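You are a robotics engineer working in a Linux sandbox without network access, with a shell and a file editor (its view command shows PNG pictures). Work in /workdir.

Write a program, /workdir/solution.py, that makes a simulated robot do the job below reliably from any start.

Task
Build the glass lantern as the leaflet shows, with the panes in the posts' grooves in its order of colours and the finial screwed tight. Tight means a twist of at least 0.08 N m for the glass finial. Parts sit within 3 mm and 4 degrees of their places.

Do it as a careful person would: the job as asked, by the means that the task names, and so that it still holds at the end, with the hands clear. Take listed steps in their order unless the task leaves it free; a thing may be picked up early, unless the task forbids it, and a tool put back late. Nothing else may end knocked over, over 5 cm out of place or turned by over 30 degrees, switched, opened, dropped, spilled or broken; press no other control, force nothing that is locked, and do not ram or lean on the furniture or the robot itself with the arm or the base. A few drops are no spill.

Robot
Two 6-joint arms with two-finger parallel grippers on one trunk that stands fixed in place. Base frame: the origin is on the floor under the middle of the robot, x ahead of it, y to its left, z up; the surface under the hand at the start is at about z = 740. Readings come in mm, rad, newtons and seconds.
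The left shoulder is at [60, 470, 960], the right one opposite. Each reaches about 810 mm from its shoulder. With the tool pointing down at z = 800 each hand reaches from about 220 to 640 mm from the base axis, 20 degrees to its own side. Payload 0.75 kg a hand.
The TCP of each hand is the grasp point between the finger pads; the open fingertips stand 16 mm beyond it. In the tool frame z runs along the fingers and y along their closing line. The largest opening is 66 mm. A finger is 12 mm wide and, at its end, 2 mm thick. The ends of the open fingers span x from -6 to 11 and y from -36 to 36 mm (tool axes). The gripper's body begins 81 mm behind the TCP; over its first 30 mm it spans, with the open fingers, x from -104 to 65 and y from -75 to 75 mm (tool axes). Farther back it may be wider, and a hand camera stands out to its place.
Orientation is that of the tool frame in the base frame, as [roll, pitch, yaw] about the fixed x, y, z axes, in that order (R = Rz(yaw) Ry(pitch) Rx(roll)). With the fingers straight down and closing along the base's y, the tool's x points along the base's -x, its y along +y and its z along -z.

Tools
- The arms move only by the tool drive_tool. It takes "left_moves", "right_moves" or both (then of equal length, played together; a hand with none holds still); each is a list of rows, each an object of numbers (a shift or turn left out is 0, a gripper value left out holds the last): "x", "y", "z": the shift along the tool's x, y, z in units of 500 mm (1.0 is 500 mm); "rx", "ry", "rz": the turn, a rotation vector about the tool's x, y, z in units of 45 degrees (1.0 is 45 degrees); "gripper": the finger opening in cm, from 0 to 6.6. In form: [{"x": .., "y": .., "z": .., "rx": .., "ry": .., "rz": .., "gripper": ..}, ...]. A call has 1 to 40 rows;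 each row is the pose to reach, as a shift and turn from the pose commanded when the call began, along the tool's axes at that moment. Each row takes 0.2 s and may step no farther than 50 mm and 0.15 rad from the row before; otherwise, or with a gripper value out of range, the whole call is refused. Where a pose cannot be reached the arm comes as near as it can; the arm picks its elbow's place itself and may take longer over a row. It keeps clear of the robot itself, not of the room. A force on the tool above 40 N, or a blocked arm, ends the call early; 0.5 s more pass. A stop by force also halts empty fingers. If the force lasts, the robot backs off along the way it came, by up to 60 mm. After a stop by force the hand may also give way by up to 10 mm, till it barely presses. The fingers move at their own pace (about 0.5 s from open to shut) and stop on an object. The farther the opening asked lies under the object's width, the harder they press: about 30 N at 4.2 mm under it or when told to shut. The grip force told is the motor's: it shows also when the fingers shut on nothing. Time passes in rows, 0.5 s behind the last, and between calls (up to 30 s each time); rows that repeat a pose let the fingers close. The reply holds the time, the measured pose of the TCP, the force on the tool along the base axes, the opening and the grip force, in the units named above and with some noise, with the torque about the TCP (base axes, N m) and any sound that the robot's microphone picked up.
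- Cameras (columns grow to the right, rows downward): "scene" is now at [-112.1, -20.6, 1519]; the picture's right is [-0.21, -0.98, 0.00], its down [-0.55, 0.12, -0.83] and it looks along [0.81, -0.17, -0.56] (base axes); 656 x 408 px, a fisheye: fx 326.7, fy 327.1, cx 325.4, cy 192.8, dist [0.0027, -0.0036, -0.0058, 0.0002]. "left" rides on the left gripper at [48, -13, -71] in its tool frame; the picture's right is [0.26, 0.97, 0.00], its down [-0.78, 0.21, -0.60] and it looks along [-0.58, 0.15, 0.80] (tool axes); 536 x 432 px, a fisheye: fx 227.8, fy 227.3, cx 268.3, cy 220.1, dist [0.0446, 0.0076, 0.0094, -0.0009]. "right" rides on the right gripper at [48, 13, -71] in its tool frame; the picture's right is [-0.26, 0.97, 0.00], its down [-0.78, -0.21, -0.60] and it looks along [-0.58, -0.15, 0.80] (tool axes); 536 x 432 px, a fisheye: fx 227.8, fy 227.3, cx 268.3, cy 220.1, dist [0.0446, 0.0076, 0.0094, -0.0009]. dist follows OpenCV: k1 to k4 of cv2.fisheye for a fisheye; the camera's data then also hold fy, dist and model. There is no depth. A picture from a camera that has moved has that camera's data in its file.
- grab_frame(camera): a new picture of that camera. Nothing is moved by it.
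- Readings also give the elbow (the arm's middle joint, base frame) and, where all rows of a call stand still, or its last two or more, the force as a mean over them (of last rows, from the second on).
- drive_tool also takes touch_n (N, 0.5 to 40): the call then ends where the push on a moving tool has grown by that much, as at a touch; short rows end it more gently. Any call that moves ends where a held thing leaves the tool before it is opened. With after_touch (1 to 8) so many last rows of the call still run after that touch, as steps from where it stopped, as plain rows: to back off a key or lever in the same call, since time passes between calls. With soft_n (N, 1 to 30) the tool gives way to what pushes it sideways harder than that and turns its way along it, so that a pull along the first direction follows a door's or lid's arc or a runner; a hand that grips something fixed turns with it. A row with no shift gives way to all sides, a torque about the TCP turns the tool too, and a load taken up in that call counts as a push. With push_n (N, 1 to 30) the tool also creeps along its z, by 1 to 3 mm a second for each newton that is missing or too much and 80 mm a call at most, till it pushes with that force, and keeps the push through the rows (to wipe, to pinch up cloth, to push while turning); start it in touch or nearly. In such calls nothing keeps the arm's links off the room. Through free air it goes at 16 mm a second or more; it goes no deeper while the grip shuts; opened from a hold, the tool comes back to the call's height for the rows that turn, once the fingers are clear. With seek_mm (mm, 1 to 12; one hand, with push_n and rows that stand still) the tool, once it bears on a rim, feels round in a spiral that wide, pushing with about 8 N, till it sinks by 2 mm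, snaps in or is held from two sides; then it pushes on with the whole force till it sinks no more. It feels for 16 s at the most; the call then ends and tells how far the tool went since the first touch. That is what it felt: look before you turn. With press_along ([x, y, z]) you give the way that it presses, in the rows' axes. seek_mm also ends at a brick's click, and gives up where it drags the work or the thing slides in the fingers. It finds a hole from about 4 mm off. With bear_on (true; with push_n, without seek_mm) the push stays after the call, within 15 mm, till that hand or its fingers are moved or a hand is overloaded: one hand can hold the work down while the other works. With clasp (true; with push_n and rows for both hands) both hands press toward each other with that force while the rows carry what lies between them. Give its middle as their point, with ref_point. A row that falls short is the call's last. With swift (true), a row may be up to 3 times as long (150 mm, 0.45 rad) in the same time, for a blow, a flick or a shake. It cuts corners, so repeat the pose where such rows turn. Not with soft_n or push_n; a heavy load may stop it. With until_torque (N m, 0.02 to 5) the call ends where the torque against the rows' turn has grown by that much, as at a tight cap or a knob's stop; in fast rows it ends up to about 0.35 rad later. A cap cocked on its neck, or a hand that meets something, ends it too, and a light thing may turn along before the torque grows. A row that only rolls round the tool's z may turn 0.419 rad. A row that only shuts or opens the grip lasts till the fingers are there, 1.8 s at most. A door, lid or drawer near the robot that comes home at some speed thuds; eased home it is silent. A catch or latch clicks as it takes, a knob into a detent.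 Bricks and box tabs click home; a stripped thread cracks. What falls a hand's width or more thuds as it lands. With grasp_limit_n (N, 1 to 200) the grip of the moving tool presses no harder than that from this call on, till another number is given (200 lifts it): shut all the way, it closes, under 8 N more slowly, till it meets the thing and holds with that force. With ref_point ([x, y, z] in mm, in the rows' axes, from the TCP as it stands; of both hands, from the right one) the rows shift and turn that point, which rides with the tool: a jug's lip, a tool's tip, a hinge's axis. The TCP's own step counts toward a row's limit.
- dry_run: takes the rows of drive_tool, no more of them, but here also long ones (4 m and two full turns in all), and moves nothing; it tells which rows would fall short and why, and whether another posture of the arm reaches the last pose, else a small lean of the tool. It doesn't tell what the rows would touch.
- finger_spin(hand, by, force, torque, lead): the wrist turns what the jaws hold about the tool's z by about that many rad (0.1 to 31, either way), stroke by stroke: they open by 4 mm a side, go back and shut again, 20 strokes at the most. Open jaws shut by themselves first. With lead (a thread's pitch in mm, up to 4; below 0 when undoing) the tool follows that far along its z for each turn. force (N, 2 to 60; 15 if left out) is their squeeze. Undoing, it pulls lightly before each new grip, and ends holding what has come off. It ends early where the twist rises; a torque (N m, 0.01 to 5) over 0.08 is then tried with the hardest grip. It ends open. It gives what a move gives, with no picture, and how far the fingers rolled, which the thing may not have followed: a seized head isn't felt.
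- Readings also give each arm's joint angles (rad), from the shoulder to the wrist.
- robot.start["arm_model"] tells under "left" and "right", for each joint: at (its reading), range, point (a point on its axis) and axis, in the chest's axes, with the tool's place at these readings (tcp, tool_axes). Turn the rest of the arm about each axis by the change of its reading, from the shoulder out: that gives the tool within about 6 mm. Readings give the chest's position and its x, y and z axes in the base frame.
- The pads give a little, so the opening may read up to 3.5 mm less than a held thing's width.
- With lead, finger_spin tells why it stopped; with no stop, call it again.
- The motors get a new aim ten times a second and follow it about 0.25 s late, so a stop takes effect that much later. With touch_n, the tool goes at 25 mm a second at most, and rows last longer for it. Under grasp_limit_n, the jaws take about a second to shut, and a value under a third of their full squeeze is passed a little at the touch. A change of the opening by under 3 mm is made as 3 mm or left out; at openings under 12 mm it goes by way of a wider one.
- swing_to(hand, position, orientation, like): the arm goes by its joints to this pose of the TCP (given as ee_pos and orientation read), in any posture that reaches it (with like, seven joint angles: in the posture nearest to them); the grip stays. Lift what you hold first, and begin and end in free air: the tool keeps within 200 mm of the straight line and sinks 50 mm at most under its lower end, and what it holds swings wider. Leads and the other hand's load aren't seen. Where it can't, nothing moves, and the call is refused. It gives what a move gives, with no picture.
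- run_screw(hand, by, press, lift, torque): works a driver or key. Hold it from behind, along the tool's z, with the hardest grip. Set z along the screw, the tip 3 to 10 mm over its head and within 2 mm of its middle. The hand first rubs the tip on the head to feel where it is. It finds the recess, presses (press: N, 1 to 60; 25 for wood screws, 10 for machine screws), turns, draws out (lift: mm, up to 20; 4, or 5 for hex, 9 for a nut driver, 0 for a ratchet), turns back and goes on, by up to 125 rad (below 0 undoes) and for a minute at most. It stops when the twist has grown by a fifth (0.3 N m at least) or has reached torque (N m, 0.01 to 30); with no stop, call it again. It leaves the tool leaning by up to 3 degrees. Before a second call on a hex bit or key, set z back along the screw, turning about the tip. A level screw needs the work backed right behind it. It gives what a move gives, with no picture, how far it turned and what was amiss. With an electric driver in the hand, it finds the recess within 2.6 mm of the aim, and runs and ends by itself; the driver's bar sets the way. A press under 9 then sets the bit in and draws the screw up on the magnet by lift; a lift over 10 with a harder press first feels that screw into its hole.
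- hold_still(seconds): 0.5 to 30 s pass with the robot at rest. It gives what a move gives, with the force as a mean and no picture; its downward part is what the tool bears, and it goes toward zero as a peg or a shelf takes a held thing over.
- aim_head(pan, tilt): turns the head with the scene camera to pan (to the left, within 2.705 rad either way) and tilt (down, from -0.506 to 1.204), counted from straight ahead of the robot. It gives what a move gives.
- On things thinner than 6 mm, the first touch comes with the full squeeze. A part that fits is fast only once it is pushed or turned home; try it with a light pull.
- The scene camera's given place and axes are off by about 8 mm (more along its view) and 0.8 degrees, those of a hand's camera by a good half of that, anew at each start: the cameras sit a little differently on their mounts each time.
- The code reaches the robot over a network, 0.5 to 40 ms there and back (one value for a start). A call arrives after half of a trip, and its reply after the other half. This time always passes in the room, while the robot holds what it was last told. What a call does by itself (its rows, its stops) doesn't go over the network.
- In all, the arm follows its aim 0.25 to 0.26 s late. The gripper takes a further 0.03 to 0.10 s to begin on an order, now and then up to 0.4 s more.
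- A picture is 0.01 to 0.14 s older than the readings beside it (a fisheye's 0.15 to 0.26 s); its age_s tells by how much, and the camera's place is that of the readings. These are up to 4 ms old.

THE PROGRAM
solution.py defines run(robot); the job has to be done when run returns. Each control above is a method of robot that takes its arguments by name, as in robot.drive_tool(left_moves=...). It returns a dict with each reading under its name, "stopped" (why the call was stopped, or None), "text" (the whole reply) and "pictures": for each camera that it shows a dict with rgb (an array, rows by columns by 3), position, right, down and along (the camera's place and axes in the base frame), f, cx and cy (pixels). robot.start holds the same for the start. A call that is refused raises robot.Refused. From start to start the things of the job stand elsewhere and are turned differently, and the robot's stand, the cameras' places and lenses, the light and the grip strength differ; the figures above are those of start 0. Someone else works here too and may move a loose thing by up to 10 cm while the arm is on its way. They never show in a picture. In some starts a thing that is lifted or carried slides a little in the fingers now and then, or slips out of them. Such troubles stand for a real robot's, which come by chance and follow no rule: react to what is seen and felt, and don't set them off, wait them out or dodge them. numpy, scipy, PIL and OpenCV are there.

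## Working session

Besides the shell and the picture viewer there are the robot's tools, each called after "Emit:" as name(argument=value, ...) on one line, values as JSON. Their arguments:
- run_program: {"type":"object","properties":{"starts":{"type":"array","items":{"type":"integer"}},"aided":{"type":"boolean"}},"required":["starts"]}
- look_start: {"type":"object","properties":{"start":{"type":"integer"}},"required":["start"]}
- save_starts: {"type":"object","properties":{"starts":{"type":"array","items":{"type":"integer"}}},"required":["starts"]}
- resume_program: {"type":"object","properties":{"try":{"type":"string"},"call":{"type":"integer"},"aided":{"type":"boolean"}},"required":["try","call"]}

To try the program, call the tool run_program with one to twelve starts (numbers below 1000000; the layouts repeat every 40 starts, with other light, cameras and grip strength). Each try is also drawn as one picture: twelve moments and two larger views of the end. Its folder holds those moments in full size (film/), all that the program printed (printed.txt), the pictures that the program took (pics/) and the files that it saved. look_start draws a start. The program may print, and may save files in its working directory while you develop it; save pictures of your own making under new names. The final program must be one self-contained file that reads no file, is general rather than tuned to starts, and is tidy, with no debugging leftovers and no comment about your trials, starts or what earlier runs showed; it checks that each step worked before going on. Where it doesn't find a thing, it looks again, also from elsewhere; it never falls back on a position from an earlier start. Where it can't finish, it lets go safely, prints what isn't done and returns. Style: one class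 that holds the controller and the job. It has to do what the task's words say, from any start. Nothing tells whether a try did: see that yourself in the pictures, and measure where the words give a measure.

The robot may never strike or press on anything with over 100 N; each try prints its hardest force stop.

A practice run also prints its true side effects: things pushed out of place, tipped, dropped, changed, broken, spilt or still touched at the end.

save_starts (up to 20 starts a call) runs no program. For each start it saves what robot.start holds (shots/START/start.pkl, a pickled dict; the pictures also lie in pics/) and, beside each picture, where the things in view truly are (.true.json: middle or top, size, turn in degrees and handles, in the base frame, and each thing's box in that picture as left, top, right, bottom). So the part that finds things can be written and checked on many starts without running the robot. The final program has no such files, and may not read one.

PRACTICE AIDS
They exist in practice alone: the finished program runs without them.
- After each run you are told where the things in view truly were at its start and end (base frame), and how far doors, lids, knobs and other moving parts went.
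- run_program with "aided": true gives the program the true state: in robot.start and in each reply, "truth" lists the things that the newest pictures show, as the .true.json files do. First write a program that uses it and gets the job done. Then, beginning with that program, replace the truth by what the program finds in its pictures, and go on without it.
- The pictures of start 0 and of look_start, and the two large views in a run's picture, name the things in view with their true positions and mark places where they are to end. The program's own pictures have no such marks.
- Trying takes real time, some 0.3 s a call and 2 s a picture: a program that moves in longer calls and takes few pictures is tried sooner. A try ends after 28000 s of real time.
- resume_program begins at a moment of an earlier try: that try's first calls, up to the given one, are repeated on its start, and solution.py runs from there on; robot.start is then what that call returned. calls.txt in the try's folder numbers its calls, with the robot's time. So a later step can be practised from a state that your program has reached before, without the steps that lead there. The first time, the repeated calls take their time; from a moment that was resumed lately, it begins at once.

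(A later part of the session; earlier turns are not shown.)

```bash
cd /workdir; cat src/c_vision.py src/f_find.py
```

```text
    # ------------------------------------------------------------------ seeing

    def picture(self, camera):
        """A new picture, with maps of its colours and of the distance to edges of eight directions."""
        data = self.robot.grab_frame(camera=camera)["pictures"][camera]
        if camera == "scene":
            axes = Rotation.from_matrix(np.c_[data["right"], data["down"], data["along"]])
            self.nodes["head"].pose = frame(data["position"], axes.as_rotvec())
        rgb = cv2.GaussianBlur(np.asarray(data["rgb"], np.float32), (0, 0), 0.6)
        view = SimpleNamespace(camera=camera, dist=data["dist"], focal=np.array([data["f"], data["fy"]]),
                               centre=np.array([data["cx"], data["cy"]]), pose=self.pose(camera),
                               rgb=rgb, robot=self.robot_solids(camera))
        rows, columns = np.mgrid[:rgb.shape[0], :rgb.shape[1]]
        view.open = np.hypot(columns - data["cx"], rows - data["cy"]) < 1.13 * data["f"]
        view.open[:4], view.open[-4:], view.open[:, :4], view.open[:, -4:] = False, False, False, False

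        dx, dy = (cv2.Sobel(100 * np.log(rgb + 30), cv2.CV_32F, *d) for d in ((1, 0), (0, 1)))
        edge = cv2.Canny(dx.astype(np.int16), dy.astype(np.int16), 20, 36, L2gradient=True) > 0
        normal = 0.5 * np.arctan2(2 * (dx * dy).sum(2), (dx * dx - dy * dy).sum(2))
        view.gaps = np.stack([cv2.distanceTransform(
            np.uint8(~(edge & (np.abs(wrap(normal - i * np.pi / 8, np.pi)) < 0.4))), cv2.DIST_L2, 3) for i in range(8)])

        plain = rgb[view.open & (rgb.max(2) < 1.25 * rgb.min(2))]
        white = np.median(plain[plain[:, 1] > 0.6 * np.percentile(plain[:, 1], 95)], axis=0)
        logs = np.log((rgb + 4) / white)
        tint = np.dstack([logs.mean(2), logs[..., 0] - logs[..., 1], logs[..., 1] - logs[..., 2]])
        view.colours = {name: 1 / (1 + (np.square((tint - mean) / spread).sum(2) / 4) ** 2)
                        for name, (mean, spread) in COLOURS.items()}
        view.colours["glass"] = np.max([view.colours[c] for c in AROUND], axis=0)
        return view

    def marks(self, view, names, pose, spacing=3.0):
        """Edge points and coloured points of the parts that show if the first has this pose in the camera."""
        eye, back = inv(pose)[:3, 3], inv(self.pose(names[0]))
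        edges, paint = [], {}
        for name in names:
            node, m = self.nodes[name], back @ self.pose(name)
            edges.append(carry(m, node.shape.edges))
            for body in node.shape.outlines:
                corners = carry(m, body.corners)
                order = cv2.convexHull(np.float32(project(view, carry(pose, corners))), returnPoints=False)[:, 0]
                edges.append(rim(corners[order]))
            for colour, points in node.shape.paint.items():
                paint.setdefault(node.colour or colour, []).append(carry(m, points))
        edges = np.concatenate(edges)
        ends = project(view, carry(pose, edges))
        lengths = np.linalg.norm(ends[:, 1] - ends[:, 0], axis=1) + 1e-6
        points, runs = along(edges, lengths, int(np.clip(lengths.sum() / spacing, 30, 600)))

        own = [placed(body, back) for body in self.solids(names)]
        to_part = inv(view.pose @ pose)
        others = [placed(body, to_part) for body in self.solids(self.parts(names))]
        robot = [placed(body, to_part) for body in view.robot]

        def shows(p):
            inside = view.open[pixels(view, project(view, carry(pose, p)))]
            return inside & ~hidden(eye, p, others, -0.3) & ~hidden(eye, p, robot, 1.5)

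        facing = ~hidden(eye, points, own, -0.3)
        keep = facing & shows(points)
        paint = {colour: np.concatenate(p) for colour, p in paint.items()}
        return SimpleNamespace(points=points[keep], runs=runs[keep], share=keep.sum() / max(facing.sum(), 1),
                               paint={colour: p[shows(p)] for colour, p in paint.items()})

    def rate(self, view, marks, poses, slack, usable=None):
        """How well each of many poses fits, from 0 to 1, by edges within some pixels and by colour."""
        usable = view.open if usable is None else usable
        hits = count = 0
        for colour, points in marks.paint.items():
            at = pixels(view, project(view, carry(poses, points)))
            hits, count = hits + (view.colours[colour][at] * usable[at]).sum(1), count + usable[at].sum(1)
        by_colour = (hits + 0.15) / (count + 0.5)
        if slack is None:
            return by_colour, count
        step = slice(None, None, 1 + len(marks.points) // 160)
        uv = project(view, carry(poses, marks.points[step]))
        run = project(view, carry(poses, (marks.points + marks.runs)[step])) - uv
        way = np.rint(np.arctan2(run[..., 1], run[..., 0]) * 8 / np.pi + 4).astype(int) % 8
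        at = pixels(view, uv)
        by_edges = (usable[at] / (1 + np.square(view.gaps[(way,) + at] / slack))).sum(1) / (usable[at].sum(1) + 2)
        return 0.65 * by_edges + 0.35 * by_colour, count

    def anneal(self, rate, guesses, spread, slack):
        """Improves a crowd of guesses with ever finer steps; gives them back, the best first."""
        while True:
            scores = rate(guesses, max(slack, 1.2))
            order = np.argsort(-scores)
            if slack < 1.2:
                return guesses[order], scores[order]
            slack, spread, best = slack * 0.55, spread * 0.55, guesses[order[:50]]
            steps = self.random.normal(size=(500, guesses.shape[1])) @ spread.T
            guesses = np.r_[best, np.tile(best, (10, 1)) + steps]

    def edge_offsets(self, view, uv, normals, reach):
        """Pixels along each normal to the nearest clear edge, and that edge's strength."""
        steps = np.arange(-reach - 1.5, reach + 1.51, 0.5)
        profile = 0
        for aside in (-1, 0, 1):
            at = np.float32((uv + aside * normals[:, ::-1] * (-1, 1))[:, None] + steps[:, None] * normals[:, None])
            profile = profile + cv2.remap(view.rgb, at[..., 0], at[..., 1], cv2.INTER_CUBIC) / 3
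        profile = 100 * profile / (profile.mean(1, keepdims=True) + 30)
        slope, steps = np.linalg.norm(profile[:, 3:] - profile[:, :-3], axis=2) / 1.5, steps[1:-2] + 0.25
        peaks = np.where((slope[:, 1:-1] >= slope[:, :-2]) & (slope[:, 1:-1] > slope[:, 2:]), slope[:, 1:-1], 0)
        i, k = (np.sqrt(peaks) * np.exp(-np.square(steps[1:-1] / reach))).argmax(1), np.arange(len(uv))
        a, b, c = slope[k, i], slope[k, i + 1], slope[k, i + 2]
        return steps[i + 1] + np.clip(0.25 * (a - c) / np.minimum(a - 2 * b + c, -1e-6), -0.5, 0.5), peaks[k, i]

    def refine(self, view, marks, prior, doubt, shift):
        """Draws a pose (as a shift from the prior) onto the edges; also gives what the edges tell about it."""
        stiffness = np.linalg.inv(doubt)
        for reach in (3.0, 2.0, 1.5, 1.5):
            pose = prior @ twist(shift)
            uv = project(view, carry(pose, marks.points))
            run = project(view, carry(pose, marks.points + 0.1 * marks.runs)) - uv
            normals = run[:, ::-1] * (-1, 1) / (np.linalg.norm(run, axis=1)[:, None] + 1e-9)
            nudges = np.array([0.01, 0.01, 0.01, 1e-4, 1e-4, 1e-4])
            moved = project(view, carry(pose @ twist(np.diag(nudges)), marks.points)) - uv
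            slopes = ((moved * normals).sum(2) / nudges[:, None]).T
            offsets, strength = self.edge_offsets(view, uv, normals, reach)
            trust, step = np.clip((strength - 2.5) / 5, 0, 1), np.zeros(6)
            for _ in range(3):
                weights = trust / (1 + np.square((offsets - slopes @ step) / (0.45 * reach))) ** 2 / 0.8
                told = slopes.T @ (slopes * weights[:, None])
                step = np.linalg.solve(told + stiffness, slopes.T @ (weights * offsets) - stiffness @ shift)
            shift = shift + step
        return shift, told, np.mean((strength > 3) * np.exp(-np.square(offsets - slopes @ step)))

    def fit(self, view, marks, prior, doubt):
        """The best pose near the prior, or None if too little of the part is in sight."""
        if len(marks.points) < 12:
            return None
        spread = np.linalg.cholesky(doubt)
        stiffness = np.linalg.inv(doubt)
        uv = project(view, carry(np.r_[prior @ twist(spread.T), [prior]], marks.points))
        blur = np.sqrt(np.square(uv[:6] - uv[6]).sum((0, 2)).mean())

        def rate(shifts, slack):
            return self.rate(view, marks, prior @ twist(shifts), slack)[0] - 0.004 * (shifts @ stiffness * shifts).sum(1)

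        def settle(start):
            shift, told, quality = self.refine(view, marks, prior, doubt, start)
            colour, count = self.rate(view, marks, (prior @ twist(shift))[None], None)
            colour, surprise = colour[0] if np.any(count) else 0.5, shift @ stiffness @ shift
            return SimpleNamespace(shift=shift, told=told, quality=quality, colour=colour, surprise=surprise,
                                   score=quality + 0.3 * colour - 0.004 * surprise)

        best = settle(np.zeros(6))
        if blur > 1.0:
            guesses = 1.3 * self.random.normal(size=(int(min(150 * blur, 2000)), 6)) @ spread.T
            starts = list(self.anneal(rate, guesses, 0.8 * spread, 0.5 * blur)[0][[0, 10]])
            lengthwise = best.shift + np.outer(np.linspace(-3, 3, 90), np.eye(6)[2] * np.sqrt(doubt[2, 2]))
            starts.append(lengthwise[rate(lengthwise, 2.0).argmax()])
            best = max([best] + [settle(start) for start in starts], key=lambda f: f.score)
        return best

    def believe(self, view, name, prior, doubt, fit, floor):
        """Puts a fit into the filter, which trusts it no better than the floor (mm)."""
        told = fit.told + 1e-3 * np.linalg.inv(doubt)
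        noise = np.linalg.inv(told)
        measured = fit.shift + noise @ np.linalg.solve(doubt, fit.shift)
        g = self.sensitivity(view.camera, name)
        self.correct(g, measured, noise + np.diag(np.square([floor] * 3 + [floor / 100] * 3)))
        view.pose = self.pose(view.camera)

    def match(self, view, names, floor=0.1, jumped=False):
        """Measures parts as one body.  True if seen, False if missing, None if out of sight."""
        node = self.nodes[names[0]]
        prior, doubt = self.between(view.camera, names[0]), self.doubt(view.camera, names[0])
        marks = self.marks(view, names, prior)
        fit = self.fit(view, marks, prior, doubt) if marks.share > 0.25 or len(marks.points) > 50 else None
        if fit is None:
            return None
        if not jumped and (fit.quality < 0.55 or node.parent in TOOLS):
            jump = self.jump(names[0])
            other = self.fit(view, marks, prior, doubt + jump)
            if other.score > fit.score + 0.04 and other.quality > 0.5:
                self.note("jump", names[0], other.shift, fit.score, other.score)
                node.pose = node.pose @ twist(jump @ np.linalg.solve(doubt + jump, other.shift))
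                self.cov[node.slot, node.slot] += jump
                return self.match(view, names, floor, True)
        seen = fit.quality > 0.45 and fit.quality + fit.colour > 0.8 and fit.surprise < 60
        self.report(view, names[0], marks, fit, seen)
        if seen:
            self.believe(view, names[0], prior, doubt, fit, floor)
        return seen

    def jump(self, name):
        """How far a part may have gone unnoticed: slid between the fingers, been pushed, or rocked in its seat."""
        node = self.nodes[name]
        if node.parent in TOOLS:
            spread = adjoint(inv(node.pose) @ frame(PAD)) * (3, 0.3, 7, 0.01, 0.08, 0.01)
        elif node.parent is None:
            spread = np.diag((6, 6, 0, 0, 0, 0.06 * bool(node.shape.period)))
        else:
            spread = np.diag((1, 1, 2, 0.04, 0.04, 0.04))
        return spread @ spread.T

    def look(self, camera, *wanted):
        """Takes a picture and measures the large things in it, then the wanted parts.  Tells what was seen."""
        view = self.picture(camera)
        if camera in SIDE and self.doubt(camera, f"{camera} tool")[:3, :3].trace() > 9:
            self.match_fingers(view)
        large = [n for n in LARGE if self.nodes[n].found and self.nodes[n].parent is None]
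        if large and self.doubt(camera, large[0])[3:5, 3:5].trace() > 0.01 ** 2:
            self.match(view, [m for n in large for m in self.family(n)], 2.0)
        view.seen = {}
        for name in large:
            whole = name.endswith("stand")
            view.seen[name] = self.match(view, self.family(name) if whole else [name], 1.0 if whole else 0.1)
        for name in wanted:
            if name not in view.seen:
                view.seen[name] = self.match(view, [name])
        return view

    def report(self, *a):
        pass

    def match_fingers(self, view):
        """Measures how the camera sits on its hand, by the fingers in its picture."""
        tool, edges = f"{view.camera} tool", FINGER_EDGES + (0, self.opening[view.camera] / 2, 0)
        edges = np.r_[edges, edges * (1, -1, 1)]
        points, runs = along(edges, np.linalg.norm(edges[:, 1] - edges[:, 0], axis=1), 200)
        marks = SimpleNamespace(points=points, runs=runs, paint={}, share=1)
        prior, doubt = self.between(view.camera, tool), self.doubt(view.camera, tool)
        fit = self.fit(view, marks, prior, doubt)
        self.report(view, tool, marks, fit, fit.quality > 0.4)
        if fit.quality > 0.4:
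            self.believe(view, tool, prior, doubt, fit, 0.4)

    def search(self, name, views, near=None):
        """Looks for a part on the table, anywhere or about a place, in several pictures at once."""
        node, names = self.nodes[name], self.family(name)
        back, paint, edges = inv(self.pose(name)), {}, []
        for n in names:
            edges.append(carry(back @ self.pose(n), self.nodes[n].shape.edges))
            for colour, points in self.nodes[n].shape.paint.items():
                paint.setdefault(self.nodes[n].colour or colour, []).append(carry(back @ self.pose(n), points))
        edges = np.concatenate(edges)
        points, runs = along(edges, np.linalg.norm(edges[:, 1] - edges[:, 0], axis=1), 150 if node.shape.period else 24)
        marks = SimpleNamespace(points=points, runs=runs, paint={c: np.concatenate(p) for c, p in paint.items()})
        total = sum(len(p) for p in marks.paint.values())

        masks = []
        for view in views:
            covered = np.uint8(~view.open)
            for body in self.solids(self.parts(names)) + view.robot:
                corners = carry(inv(view.pose), body.corners)
                pairs = corners[:, None] + np.linspace(0, 1, 4)[:, None, None, None] * (corners - corners[:, None])
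                ahead = pairs[pairs[..., 2] > 5]
                if len(ahead):
                    cv2.fillConvexPoly(covered, cv2.convexHull(np.int32(project(view, ahead))), 1)
            masks.append(cv2.dilate(covered, np.ones((3, 3), np.uint8)) == 0)

        def rate(guesses, slack):
            poses = frame(guesses * (1, 1, 0) + (0, 0, TABLE), guesses * (0, 0, 1))
            rated = [self.rate(v, marks, inv(v.pose) @ poses, slack, m) for v, m in zip(views, masks)]
            return sum(s * n for s, n in rated) / (sum(n for _, n in rated) + 0.3 * total)

        step, period = (10, node.shape.period) if node.shape.period else (4, 0.1)
        xs, ys = np.arange(180, 790, step), np.arange(-520, 580, step)
        if near is not None:
            xs, ys = xs[np.abs(xs - near[0]) < 150], ys[np.abs(ys - near[1]) < 150]
        guesses = grid(xs, ys, heading(self.pose(name)) + np.arange(-period / 2, period / 2, 0.2))
        scores = np.concatenate([rate(part, None) for part in np.array_split(guesses, 1 + len(guesses) // 4000)])
        guesses, scores = self.anneal(rate, guesses[np.argsort(-scores)[:800]], np.diag([step, step, 0.15]), 4.0)
        self.report_search(name, guesses, scores)
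        if scores[0] < 0.3:
            return False
        x, y, yaw = guesses[0]
        self.reset(name, None, upright(x, y, TABLE, yaw), (12, 12, 0.2, 0.001, 0.001, 0.06 * bool(node.shape.period)))
        for n in names:
            self.nodes[n].found = True
        return True

    def report_search(self, *a):
        pass

    def enter_parts(self):
        """The parts of the kit, and how posts and panes stand in their stands."""
        for name in ("plinth", "roof", "post stand", "pane stand", "tea light", "finial"):
            self.add(name, None, np.eye(4), np.zeros(6), name)
        for name, x in zip(POSTS, (-82.5, -27.5, 27.5, 82.5)):
            self.add(name, "post stand", upright(x, 0, 8), (0.7, 0.7, 0.2, 0.012, 0.012, 0.03), "post")
        for name, (x, y, _) in zip(PANES, square(55.5, 39, 0)):
            self.add(name, "pane stand", upright(x, y, 6), (1.5, 1.0, 0.2, 0.03, 0.003, 0.015), "pane")
        for name, kind in PLACES.items():
            self.add(name, None, np.eye(4), np.zeros(6), kind)

    # ------------------------------------------------------------------ finding

    def survey(self):
        """Finds the table's edge and all parts, and tells the panes' colours and the posts' grooves."""
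        views = [self.picture("scene")]
        self.read_front(views[0])
        for name in LARGE:
            if self.search(name, views):
                self.match(views[0], self.family(name), 1.0)
        views += [self.look(hand) for hand in SIDE]
        for name in LARGE + SMALL:
            if not self.nodes[name].found:
                self.locate(name, views)
        self.read_colours(views + [self.inspect("right", "pane stand", 0.0)])
        views = [self.inspect("left", "post stand", side) for side in (-0.7, 0.7)]
        for name in POSTS:
            self.read_grooves(views, name)

    def report_votes(self, *a):
        pass

    def peer(self, hand, point, towards):
        """Looks down at a point on the table, roughly along a heading."""
        yaw, tilt, distance = grid(towards + np.linspace(-0.4, 0.4, 5), (0.3, 0.5, 0.7), (140, 180, 220)).T
        tools = upright(*point, TABLE + 100, yaw) @ leaning(tilt) @ upright(z=-distance)
        merit = self.ease(hand, tools) - 0.002 * distance - 0.3 * np.abs(yaw - towards) - 0.1 * tilt
        self.call_in(hand)
        self.travel(hand, tools[np.where(tools[:, 2, 3] > TABLE + 200, merit, -np.inf).argmax()])
        return self.look(hand, *[n for n in SMALL if self.nodes[n].found and self.nodes[n].parent is None])

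    def inspect(self, hand, name, side):
        """Looks at a stand from above its front, and from this far round to the side."""
        stand = self.pose(name)
        view = self.peer(hand, stand[:2, 3], wrap(heading(stand) - QUARTER, np.pi) + side)
        if not view.seen[name]:
            self.doubtful.add(name)
            raise Setback(f"the {name} is not seen where it should be")
        return view

    def locate(self, name, views):
        """Searches for a part in these pictures, then in more from all over the table."""
        spots = [(600, -250), (600, 250), (380, 200), (380, -200), (620, -30), (620, 30)]
        while not self.search(name, views):
            if not spots:
                raise Setback(f"the {name} cannot be found")
            x, y = spots.pop(0)
            hand = "left" if y > 0 else "right"
            views.append(self.peer(hand, (x, y), np.arctan2(y - SIDE[hand] * SHOULDER[1], x - SHOULDER[0])))

    def read_front(self, view):
        """The table's front edge as a line x(y): the middle one of the lines through its steps from dark to bright."""
        xs, ys = np.arange(170, 330, 2.0), np.arange(-400, 401, 40.0)
        at = pixels(view, project(view, carry(inv(view.pose), grid(xs, ys, (TABLE,)))))
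        tone = view.rgb[at].mean(1).reshape(len(xs), -1)
        edge = xs[2:-2][(tone[4:] - tone[:-4]).argmax(0)]
        slope = np.median((edge[10:] - edge[:-10]) / (ys[10:] - ys[:-10]))
        self.front = (slope, np.median(edge - slope * ys))

    def read_colours(self, views):
        votes = np.zeros((4, 4))
        for view, (i, name) in product(views, enumerate(PANES)):
            pose = inv(view.pose) @ self.pose(name)
            at = pixels(view, project(view, carry(pose, self.marks(view, [name], pose).paint["glass"])))
            votes[i] += [view.colours[colour][at].sum() for colour in AROUND]
        best = max(permutations(range(4)), key=lambda order: votes[range(4), order].sum())
        for name, k in zip(PANES, best):
            self.nodes[name].colour = AROUND[k]
        self.report_votes(votes)

    def read_grooves(self, views, name):
        """Turns a post's model so that its grooves lie where the top shows notches.  Tells if it had to."""
        node, notches = self.nodes[name], np.zeros(4)
        kept = node.pose
        for view in views:
            best, pose = 0, None
            for quarter in QUARTERS:
                node.pose = kept @ quarter
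                prior = inv(view.pose) @ self.pose(name)
                marks = self.marks(view, [name], prior)
                fit = self.fit(view, marks, prior, self.doubt(view.camera, name))
                if fit and len(marks.points) * (fit.quality - 0.4) > best:
                    best, pose = len(marks.points) * (fit.quality - 0.4), prior @ twist(fit.shift) @ inv(quarter)
            if pose is None or hidden(view.pose[:3, 3], carry(view.pose @ pose, square(9, 9, POST_LENGTH)), view.robot, 0).any():
                continue
            spots = np.r_[square(5.5, 5.5, POST_LENGTH)[None], carry(QUARTERS, square(0.7, 1, POST_LENGTH, 6.5))]
            tones = np.log(view.rgb[pixels(view, project(view, carry(pose, spots)))] + 10)
            notches += np.linalg.norm(tones[1:] - np.median(tones[0], axis=0), axis=2).mean(1) ** 0.5
        turn = (notches + np.roll(notches, -1)).argmax()
        self.note("grooves", name, notches * 10, turn)
        node.pose = kept @ QUARTERS[turn]
        return turn > 0

    def find(self, hand, *names):
        """Measures parts with the hand's camera."""
        view = self.last_view = self.look(hand, *names)
        for name in names:
            if not view.seen[name]:
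                self.doubtful.add(name)
                raise Setback(f"the {name} is not seen where it should be")
        return view

    def review(self):
        """Looks the table over afresh, with both arms aside, and searches for what is not where it was."""
        loose = [n for n in LARGE + SMALL if self.nodes[n].parent is None]
        views = [self.look(camera, *[n for n in loose if self.nodes[n].found]) for camera in ("scene", *SIDE)]
        for name in loose:
            seen = [view.seen.get(name) for view in views]
            if name in self.doubtful or seen.count(True) < seen.count(False):
                self.locate(name, views + [self.last_view] * (name in self.doubtful and self.last_view is not None))
        self.doubtful.clear()
```

```bash
cd /workdir; cat src/e_plan.py src/h_job.py dev/dbg.py dev/xc.py dev/p3.py
```

```text
    # ------------------------------------------------------------------ planning

    def ease(self, hand, tools, rise=0.0):
        """How far within the joints' ranges each tool pose is, also if raised.  Half a unit is plenty."""
        back = inv(self.pose(f"{hand} shoulder"))
        q = np.array([inverse(hand, back @ upright(z=z) @ tools) for z in {0.0, rise}]) - self.nodes[f"{hand} arm"].offset
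        return np.minimum((np.minimum(q - JOINT_LOW, JOINT_HIGH - q) * (3, 4, 1, 3, 1.5, 3)).min((0, -1)), 0.55)

    def rate_grasps(self, hand, name, seats, rise, options=None):
        """How good each grasp is for taking a part from where it is to each of the seats; -1 if out of reach."""
        options = options or self.nodes[name].grasps
        ease = np.minimum(self.ease(hand, self.pose(name) @ options.poses, 35),
                          self.ease(hand, seats[..., None, :, :] @ options.poses, rise))
        return np.where(ease > 0.03, ease - 0.6 * options.cost, -1)

    def plan(self, name, seats, rise, finish=None, base=None, bonus=0.0, options=None, without=()):
        """The best hand, grasp and seat (on the base) with room for the gripper at both ends; None if there is none."""
        options, hands, places = options or self.nodes[name].grasps, list(SIDE), self.pose(base) @ seats
        if not len(seats):
            return None
        scores = np.array([self.rate_grasps(hand, name, places, rise, options) for hand in hands])
        turns = Rotation.from_matrix(places[:, :3, :3] @ self.pose(name)[:3, :3].T).magnitude()
        merit = np.where(scores > -1, scores + (bonus - 0.01 * turns)[:, None], -np.inf)
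        cloud = self.room("left", [*self.family(name), *without]).cloud

        def has_room(hand, tool):
            return self.clearance(hand, self.angles(hand, tool), cloud, gripper_solids(hand, options.opening)) > 4

        for _ in range(400):
            i, j, k = np.unravel_index(merit.argmax(), merit.shape)
            hand, grasp = hands[i], options.poses[k]
            if merit[i, j, k] == -np.inf:
                break
            if not has_room(hand, self.pose(name) @ grasp):
                merit[i, :, k] = -np.inf
            elif has_room(hand, places[j] @ grasp):
                return SimpleNamespace(name=name, hand=hand, grasp=grasp, options=options, seat=seats[j],
                                       finish=finish, score=scores[i, j, k])
            merit[i, j, k] = -np.inf
        return None

    def gaps(self, name, places, others):
        """How far a part in each of these places would be from the others."""
        cloud = np.concatenate([carry(self.pose(n), self.nodes[n].shape.cloud[::2]) for n in others])
        half = np.abs(self.nodes[name].shape.cloud[:, :2]).max(0)
        own = np.array([(np.abs((cloud - m[:3, 3]) @ m[:3, :2]) - half).max(1).min() for m in places])
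        for n in others:
            half = np.abs(self.nodes[n].shape.cloud[:, :2]).max(0)
            own = np.minimum(own, (np.abs(carry(inv(self.pose(n)), places[:, :3, 3])[:, :2]) - half).max(1))
        return own

    def on_table(self, name, places):
        corners = carry(places, square(*np.abs(self.nodes[name].shape.cloud[:, :2]).max(0), 0))
        return (corners[..., 0] > np.polyval(self.front, corners[..., 1])).all(1)

    def choose_stand_place(self):
        """Where the pane stand should be for its panes, and the small parts behind it, to be in reach."""
        stand, home = self.pose("pane stand"), self.pose("stand's home")

        def reach(name):
            plan = self.plan(name, self.pose(name)[None], 35, without=PANES if name == "finial" else ())
            return plan.score if plan else -1

        behind = [n for n in SMALL if self.nodes[n].parent is None and self.pose(n)[0, 3] > home[0, 3]
                  and self.gaps("pane stand", stand[None], [n])[0] < 120 and reach(n) < -0.2]
        panes = [n for n in PANES if self.nodes[n].parent == "pane stand"]
        way = np.arctan2(*(self.pose("right shoulder")[:2, 3] + np.multiply(SHOULDER[:2], (1, -1)) - stand[:2, 3])[::-1])
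        length, turn = grid((35, 70, 105, 140), way + np.array([0, -0.4, 0.4])).T
        places = upright(length * np.cos(turn), length * np.sin(turn)) @ stand
        places = places[self.on_table("pane stand", places) & (self.gaps("pane stand", places, ["post stand"]) > 15)]
        places, merits = np.r_[[stand], places], []
        for place in places:
            with self.imagine("pane stand", place):
                scores = [self.rate_grasps("right", n, self.pose(n)[None], 35).max() for n in panes]
                merits.append(min(0.4, *scores) + sum(min(reach(n) + 0.1, 0) for n in behind))
            if merits[0] > 0.25 - 0.07 * self.pulls:
                return stand
        return places[np.argmax(merits - 0.0005 * np.linalg.norm((places - stand)[:, :2, 3], axis=1))]

    def choose_site(self):
        """Where the plinth should stand for both arms to build on it."""
        x, y, yaw = grid(np.arange(290, 420, 12), np.arange(-120, 80, 12), np.arange(9) * QUARTER / 9).T
        sites = upright(x, y, TABLE, yaw)
        sites = np.r_[[self.pose("plinth")], sites[self.on_table("plinth", sites)]]

        def loss(name, seats, rise, hand):
            return np.square(0.55 - self.rate_grasps(hand, name, sites[:, None] @ seats, rise).max(-1))

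        posts = [loss(name, POST_SEATS, 35, "left") for name in POSTS]
        with self.imagine("pane stand", self.pose("stand's goal")):
            panes = [loss(self.pane(c), PANE_SEATS, 125, "right").reshape(-1, 4, 2).min(2) for c in AROUND]
        total = 0.5 * np.min([sum(posts[i][:, k] for i, k in enumerate(order)) for order in permutations(range(4))], 0)
        total += np.min([sum(panes[i][:, (i + k) % 4] for i in range(4)) for k in range(4)], 0)
        screwing = {hand: np.square(0.55 - self.ease(hand, sites @ upright(z=205) @ leaning(0), 30)) for hand in SIDE}
        total += 3 * np.minimum(*screwing.values()) + 0.5 * screwing["left" if self.pose("finial")[1, 3] > 0 else "right"]
        gaps = self.gaps("plinth", sites, ["post stand", "stand's home", "stand's goal"])
        total[0] += 9 * (gaps[0] < 8)
        total[1:] += 0.12 + 9 * (gaps[1:] < 18)
        total[1:] += 0.08 * sum(self.gaps("plinth", sites[1:], [n]) < 15 for n in LOOSE if self.nodes[n].parent is None)
        return sites[total.argmin()]

    def plan_lay_out(self):
        """The next move that sets the table up for building, if any."""
        if not self.pulls:
            self.nodes["stand's home"].pose = self.pose("pane stand")
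        goal = self.nodes["stand's goal"].pose = self.choose_stand_place()
        site = self.nodes["site"].pose = self.choose_site()
        pull, move = not np.allclose(goal, self.pose("pane stand")), not np.allclose(site, self.pose("plinth"))
        plans = []
        for name in LOOSE:
            if self.nodes[name].parent is None and (
                    self.gaps("plinth", site[None], [name])[0] < (45 if name == "finial" else 15 if move else 0)
                    or pull and self.gaps("pane stand", goal[None], [name])[0] < 25):
                plans.append(self.plan_aside(name))
        if move:
            plans.append(self.plan("plinth", site @ QUARTERS, 30, self.set_down))
        if pull:
            edges = np.array([self.nodes[n].pose @ upright(yaw=np.pi * ((self.nodes[n].pose[0, 3] > 0) == (self.nodes[n].pose[0, 0] > 0)))
                              for n in PANES if self.nodes[n].parent == "pane stand"])
            plans.append(self.plan("pane stand", goal[None], 35, self.drag, options=held_at(self.grasps["pulling"], edges)))
        if not (move or pull) and (plan := self.plan_loose("finial")) and plan.finish == self.set_down and plan.score > 0.25:
            plans.append(plan)
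        return next(filter(None, plans), None)

    def plan_return(self):
        """A push that takes the pane stand back to where it stood, if it is far from there."""
        way = untwist(self.between("pane stand", "stand's home"))
        if not self.pulls or np.linalg.norm(way[:2]) < 25 and abs(way[5]) < 0.25:
            return None
        faces = QUARTERS @ upright((-108, -60, -108, -60))
        faces = faces[[(faces[:, :2, 0] @ way[:2]).argmax()]]
        return self.plan("pane stand", self.pose("stand's home")[None], 35, self.drag, options=held_at(self.grasps["pushing"], faces))

    def plan_aside(self, name, least=-9.0):
        """Takes a loose part to a free place from where it can be fitted with at least this ease."""
        x, y, yaw = grid(np.arange(280, 510, 25), np.arange(-400, 401, 25), np.arange(4) * QUARTER).T
        places = upright(x, y, TABLE, yaw)
        gaps = np.minimum(self.gaps(name, places, [*self.parts([name]), *PLACES]), self.gaps(name, places, ["site"]) - 45)
        steep = self.nodes[name].grasps.poses[self.nodes[name].grasps.cost < 0.02]
        seats = self.pose("site") @ SEATS[name][:, None]
        use = np.max([np.minimum(self.ease(hand, places[:, None] @ steep).max(1), self.ease(hand, seats @ steep, 30).max())
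                      for hand in SIDE], 0)
        keep = self.on_table(name, upright(-15) @ places) & (gaps > 20) & (use > least)
        return self.plan(name, places[keep], 30, self.set_down, bonus=(use + 0.003 * np.minimum(gaps, 50))[keep])

    def plan_loose(self, name):
        """Fits the tea light, the roof or the finial, by way of a better place if need be."""
        finish, options = (self.start_thread, self.grasps["screwing"]) if name == "finial" else (self.insert, None)
        plan = self.plan(name, SEATS[name], 30, finish, "plinth", options=options)
        return plan if plan and plan.score > 0.2 else self.plan_aside(name, 0.27) or plan or self.plan_aside(name)

    def socket(self, post):
        return np.linalg.norm(POST_SEATS[:, :2, 3] - self.nodes[post].pose[:2, 3], axis=1).argmin()

    def is_fitted(self, post):
        return post in self.seated and abs(wrap(heading(self.nodes[post].pose) - self.socket(post) * QUARTER)) < 0.7

    def plan_post(self):
        """The post to fit next: the hardest one of the best pairing of posts and sockets.

        One that cannot be turned the right way in one go is first set in a socket any way round."""
        posts = [n for n in POSTS if not self.is_fitted(n)]
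        posts = [n for n in posts if n in self.seated][:1] or posts
        sockets = sorted(set(range(4)) - {self.socket(n) for n in POSTS if n in self.seated and n not in posts})
        seats = self.pose("plinth") @ POST_SEATS
        score = {name: np.max([self.rate_grasps(hand, name, seats, 35) for hand in SIDE], (0, -1)) for name in posts}
        pairings = [list(zip(posts, order)) for order in permutations(sockets)]
        for pairs in sorted(pairings, key=lambda pairs: sum((0.55 - score[name][k]) ** 2 for name, k in pairs)):
            for name, k in sorted(pairs, key=lambda pair: score[pair[0]][pair[1]]):
                plan = self.plan(name, POST_SEATS[[k]], 35, self.insert, "plinth")
                if plan and plan.score > max(min(score[name][k] - 0.1, 0.3), 0.1):
                    return plan
        seats = (POST_SEATS[sockets, None] @ QUARTERS).reshape(-1, 4, 4)
        return next(filter(None, (self.plan(name, seats, 35, self.insert, "plinth") for name in posts)), None)

    def pane(self, colour):
        return next(name for name in PANES if self.nodes[name].colour == colour)

    def plan_pane(self):
        """The next pane in the leaflet's order.  The first one's side is chosen to suit them all."""
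        def plan_for(colour, turn):
            seats = PANE_SEATS.reshape(4, 2, 4, 4)[(AROUND.index(colour) + turn) % 4]
            return self.plan(self.pane(colour), seats, 125, self.glaze, "plinth")

        def loss(turn):
            return sum((0.55 - plan.score) ** 2 if plan else 9 for plan in (plan_for(c, turn) for c in AROUND))

        if not self.seated & set(PANES):
            self.turn = min(range(4), key=loss)
        return plan_for(next(c for c in FITTING if self.pane(c) not in self.seated), self.turn)

    def next_plan(self):
        """What to take next and what to do with it, in the leaflet's order; None if it is out of reach."""
        if not self.seated & set(POSTS) and (plan := self.plan_lay_out()):
            return plan
        self.nodes["site"].pose = self.pose("plinth")
        if "tea light" not in self.seated:
            return self.plan_loose("tea light")
        if not all(map(self.is_fitted, POSTS)):
            return self.plan_post()
        if not self.seated >= set(PANES):
            return self.plan_pane()
        if self.nodes["finial"].parent == "roof":
            return self.plan("finial", self.pose("finial")[None], 30, self.tighten, options=self.grasps["screwing"])
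        finial = self.plan_loose("finial")
        if finial and finial.finish == self.set_down:
            return finial
        return self.plan_return() or (finial if "roof" in self.seated else self.plan_loose("roof"))

    # ------------------------------------------------------------------ the job

    def recover(self):
        """Gets the hands clear after a setback and finds out where things are now."""
        plan = self.held
        if plan and self.grip(plan.hand, 0) < plan.options.width - 3:
            self.held = None
            self.note("DROP", plan.name, self.pose(plan.name)[:3, 3])
            self.reset(plan.name, *plan.origin, (2, 2, 0.5, 0.02, 0.02, 0.03))
            self.doubtful.add(plan.name)
        for hand in SIDE:
            if not self.is_parked(hand):
                if not (self.held and self.held.hand == hand):
                    self.grip(hand, min(self.opening[hand] + 20, OPEN))
                self.rise_clear(hand)
                self.park(hand)
        self.review()

    def step(self):
        """Takes the next part and does with it what is planned."""
        plan = self.held or self.next_plan()
        if plan is None:
            raise Setback("the next part is out of reach")
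        self.note("PLAN", plan.name, plan.finish.__name__, plan.hand, plan.score, np.arccos(np.clip(-plan.grasp[2, 2], -1, 1)), plan.seat[:3, 3])
        if not self.held:
            self.take_hold(plan)
        plan.finish(plan)

    def persist(self, action):
        """Does something, and tries again after setbacks.  Tells whether it got done."""
        for attempt in range(5):
            try:
                if attempt:
                    self.recover()
                action()
                return True
            except (Setback, self.robot.Refused) as trouble:
                self.note("SETBACK", trouble)
                print(f"Setback: {trouble}")
        return False

    def build(self):
        self.enter_parts()
        going = self.persist(self.unfold) and self.persist(self.survey)
        for _ in range(40):
            if going and "finial" not in self.seated:
                going = self.persist(self.step)
        self.persist(self.recover)
        missing = [n for n in ("tea light", *POSTS, *PANES, "roof", "finial") if n not in self.seated]
        print("Not done: " + ", ".join(missing) if missing else "The lantern is built.")


import pickle, time, traceback
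np.set_printoptions(precision=1, suppress=True, linewidth=200)
class Spy:
    def __init__(s, robot, b):
        s._r, s._b, s.start, s.Refused = robot, b, robot.start, robot.Refused
    def __getattr__(s, n):
        def call(**kw):
            r = getattr(s._r, n)(**kw); b = s._b; b.calls += 1
            if 'truth' in r and r['truth']: b.truth = r['truth']
            if n == 'grab_frame': b.rgb = r['pictures'][kw['camera']]['rgb']; b.data = r['pictures'][kw['camera']]
            elif r.get('stopped') or any(k in kw for k in ('push_n','touch_n','lead','until_torque')) or any(w in r['text'] for w in ('short','ound','slid')):
                t = r['text']; b.say('REPLY', n, {k: v for k, v in kw.items() if 'moves' not in k}, r.get('stopped'), '|', ' '.join(l for l in t.split('\n') if not l.startswith(('clock','left_','right_','chest','head')))[:500])
            return r
        return call
class Dbg(LanternBuilder):
    def __init__(s, robot):
        s.calls = 0; s.f = open('dbg.txt', 'w'); s.n = 0; s.truth = []; s.notes = []
        super().__init__(Spy(robot, s))
    def say(s, *a): print(f'[{s.calls} {s.reading["clock"]:.0f}s]', *a, file=s.f, flush=True)
    def report(s, v, n, m, ft, seen):
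        s.notes.append(f"{n} {len(m.points)} q{ft.quality:.2f} c{ft.colour:.2f} s{ft.surprise:.0f}{'' if seen else ' NO'}")
    def report_search(s, n, g, sc): s.say('search', n, g[0], round(sc[0], 2))
    def report_votes(s, v): s.say('votes', v.round().astype(int).tolist())
    def note(s, *a): s.say('NOTE', *[np.r_[x[:3], np.degrees(x[3:])] if isinstance(x, np.ndarray) and x.shape == (6,) else round(x, 2) if isinstance(x, float) else x for x in a], 'F', *[s.force(h) for h in SIDE if np.linalg.norm((s.tool(h) - s.parking(h))[:3, 3]) > 80])
    def picture(s, camera):
        v = super().picture(camera); v.data = s.data; s.n += 1; v.n = s.n
        v.before = pickle.dumps(dict(nodes={k: SimpleNamespace(**{**vars(n), 'shape': None}) for k, n in s.nodes.items()}, cov=s.cov, joints=s.joints, opening=s.opening))
        return v
    def look(s, camera, *w, **k):
        v = super().look(camera, *w, **k); s.show(v); return v
    def show(s, v):
        s.say('look', v.n, v.camera, ', '.join(s.notes)); s.notes = []
        pts = [project(v, carry(P, s.marks(v, [n], P).points)) for n in s.parts() for P in [s.between(v.camera, n)]]
        pickle.dump(dict(data=v.data, camera=v.camera, before=v.before, pts=np.concatenate(pts), truth=s.truth, poses={n: s.pose(n) for n in s.nodes}), open(f'v{v.n:03d}.pkl', 'wb'))
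    def send(s, hand, commands, *a, **k):
        try: super().send(hand, commands, *a, **k)
        finally: s.log.append((s.calls, hand, commands[-1], s.joints[hand], s.reading[hand + '_ft_force'], s.reading[hand + '_wrist_torque'], s.opening[hand]))
    def rel(s, base, name):
        d = untwist(s.between(base, name)); return np.r_[d[:3], np.degrees(d[3:])]
    def tr(s, key):
        return [(t['centre'], t['yaw'], t['tilt']) for t in s.truth if key in t['name']]
    def force(s, h): return np.array(s.reading[h + '_ft_force'])
    def dump(s):
        pickle.dump({k: v for k, v in vars(s).items() if k not in ('robot', 'f', 'rgb', 'data', 'log', 'reading', 'dock')}, open(f'state{s.calls}.pkl', 'wb')); s.say('DUMP', s.calls)
    def load(s, path):
        vars(s).update(pickle.load(open('/workdir/runs/' + path, 'rb')))
        s.shapes, s.grasps = make_shapes(), make_grasps()
        for n, node in s.nodes.items():
            kind = n if n in s.shapes else n.split()[0]
            node.shape, node.grasps = s.shapes.get(kind), s.grasps.get(kind)
def run(robot):
    b = Dbg(robot); b.log = []
    try: job(b)
    except Exception: b.say(traceback.format_exc()); print(traceback.format_exc()[-120:])
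    pickle.dump(b.log, open('log.pkl', 'wb'))
def aim_at(h, p, dist, az, tilt):
    R = upright(yaw=az) @ leaning(tilt); return frame(np.array(p) - dist * R[:3, 2]) @ R
def azim(h, p): return np.arctan2(p[1] - 470 * SIDE[h], p[0] - 60)
def deg(d): return np.r_[d[:3], np.degrees(d[3:])]
def grooves(b, h):
    v = b.picture(h)
    for n in POSTS:
        base = b.nodes[n].pose.copy(); q = []
        for k in range(4):
            b.nodes[n].pose = base @ upright(yaw=k * QUARTER)
            pr = b.between(h, n); f = b.fit(v, b.marks(v, [n], pr), pr, b.doubt(h, n)); q.append(f.quality if f else 0)
        b.nodes[n].pose = base @ upright(yaw=int(np.argmax(q)) * QUARTER)
        b.say(n, np.round(np.array(q) * 100), b.pose(n)[:3, 3], np.degrees(heading(b.pose(n))))
    b.show(v)
from mock import *
import lay
ims=[]
def sim(k,verbose=True):
    b=mock(k); o=f'{k:2d} '; t0=time.time()
    for i in range(30):
        p=b.next_plan()
        if p is None: o+='NONE!!'; break
        f=p.finish.__name__; n=p.name
        tag={'set_down':n[:3]+'>','drag':'DRAG'}.get(f,n[0].upper()+' ' if n in LOOSE else '')
        o+=f'{tag}{p.hand[0]}{tilt(p)*10:.0f}:{p.score*100:.0f}'
        if f=='drag': o+='(%.0f,%.0f)'%tuple((p.seat-b.pose(n))[:2,3]); b.pulls+=bool(p.options.width)
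        if n=='plinth': o+='(%.0f,%.0f)'%tuple(p.seat[:2,3])
        o+=' '
        if f in('set_down','drag'): b.nodes[n].pose=p.seat@upright(*np.random.normal(size=2)*1.5,0,np.random.normal()*.01)
        else: b.nodes[n].parent,b.nodes[n].pose='plinth',p.seat; b.seated.add(n)
        if n=='finial' and f!='set_down': break
    return o+f' {time.time()-t0:.0f}s'
if __name__=='__main__':
    from multiprocessing import Pool
    with Pool(2) as P:
        for o in P.imap(sim,map(int,sys.argv[1:]) if sys.argv[1:] else range(40)): print(o)
```

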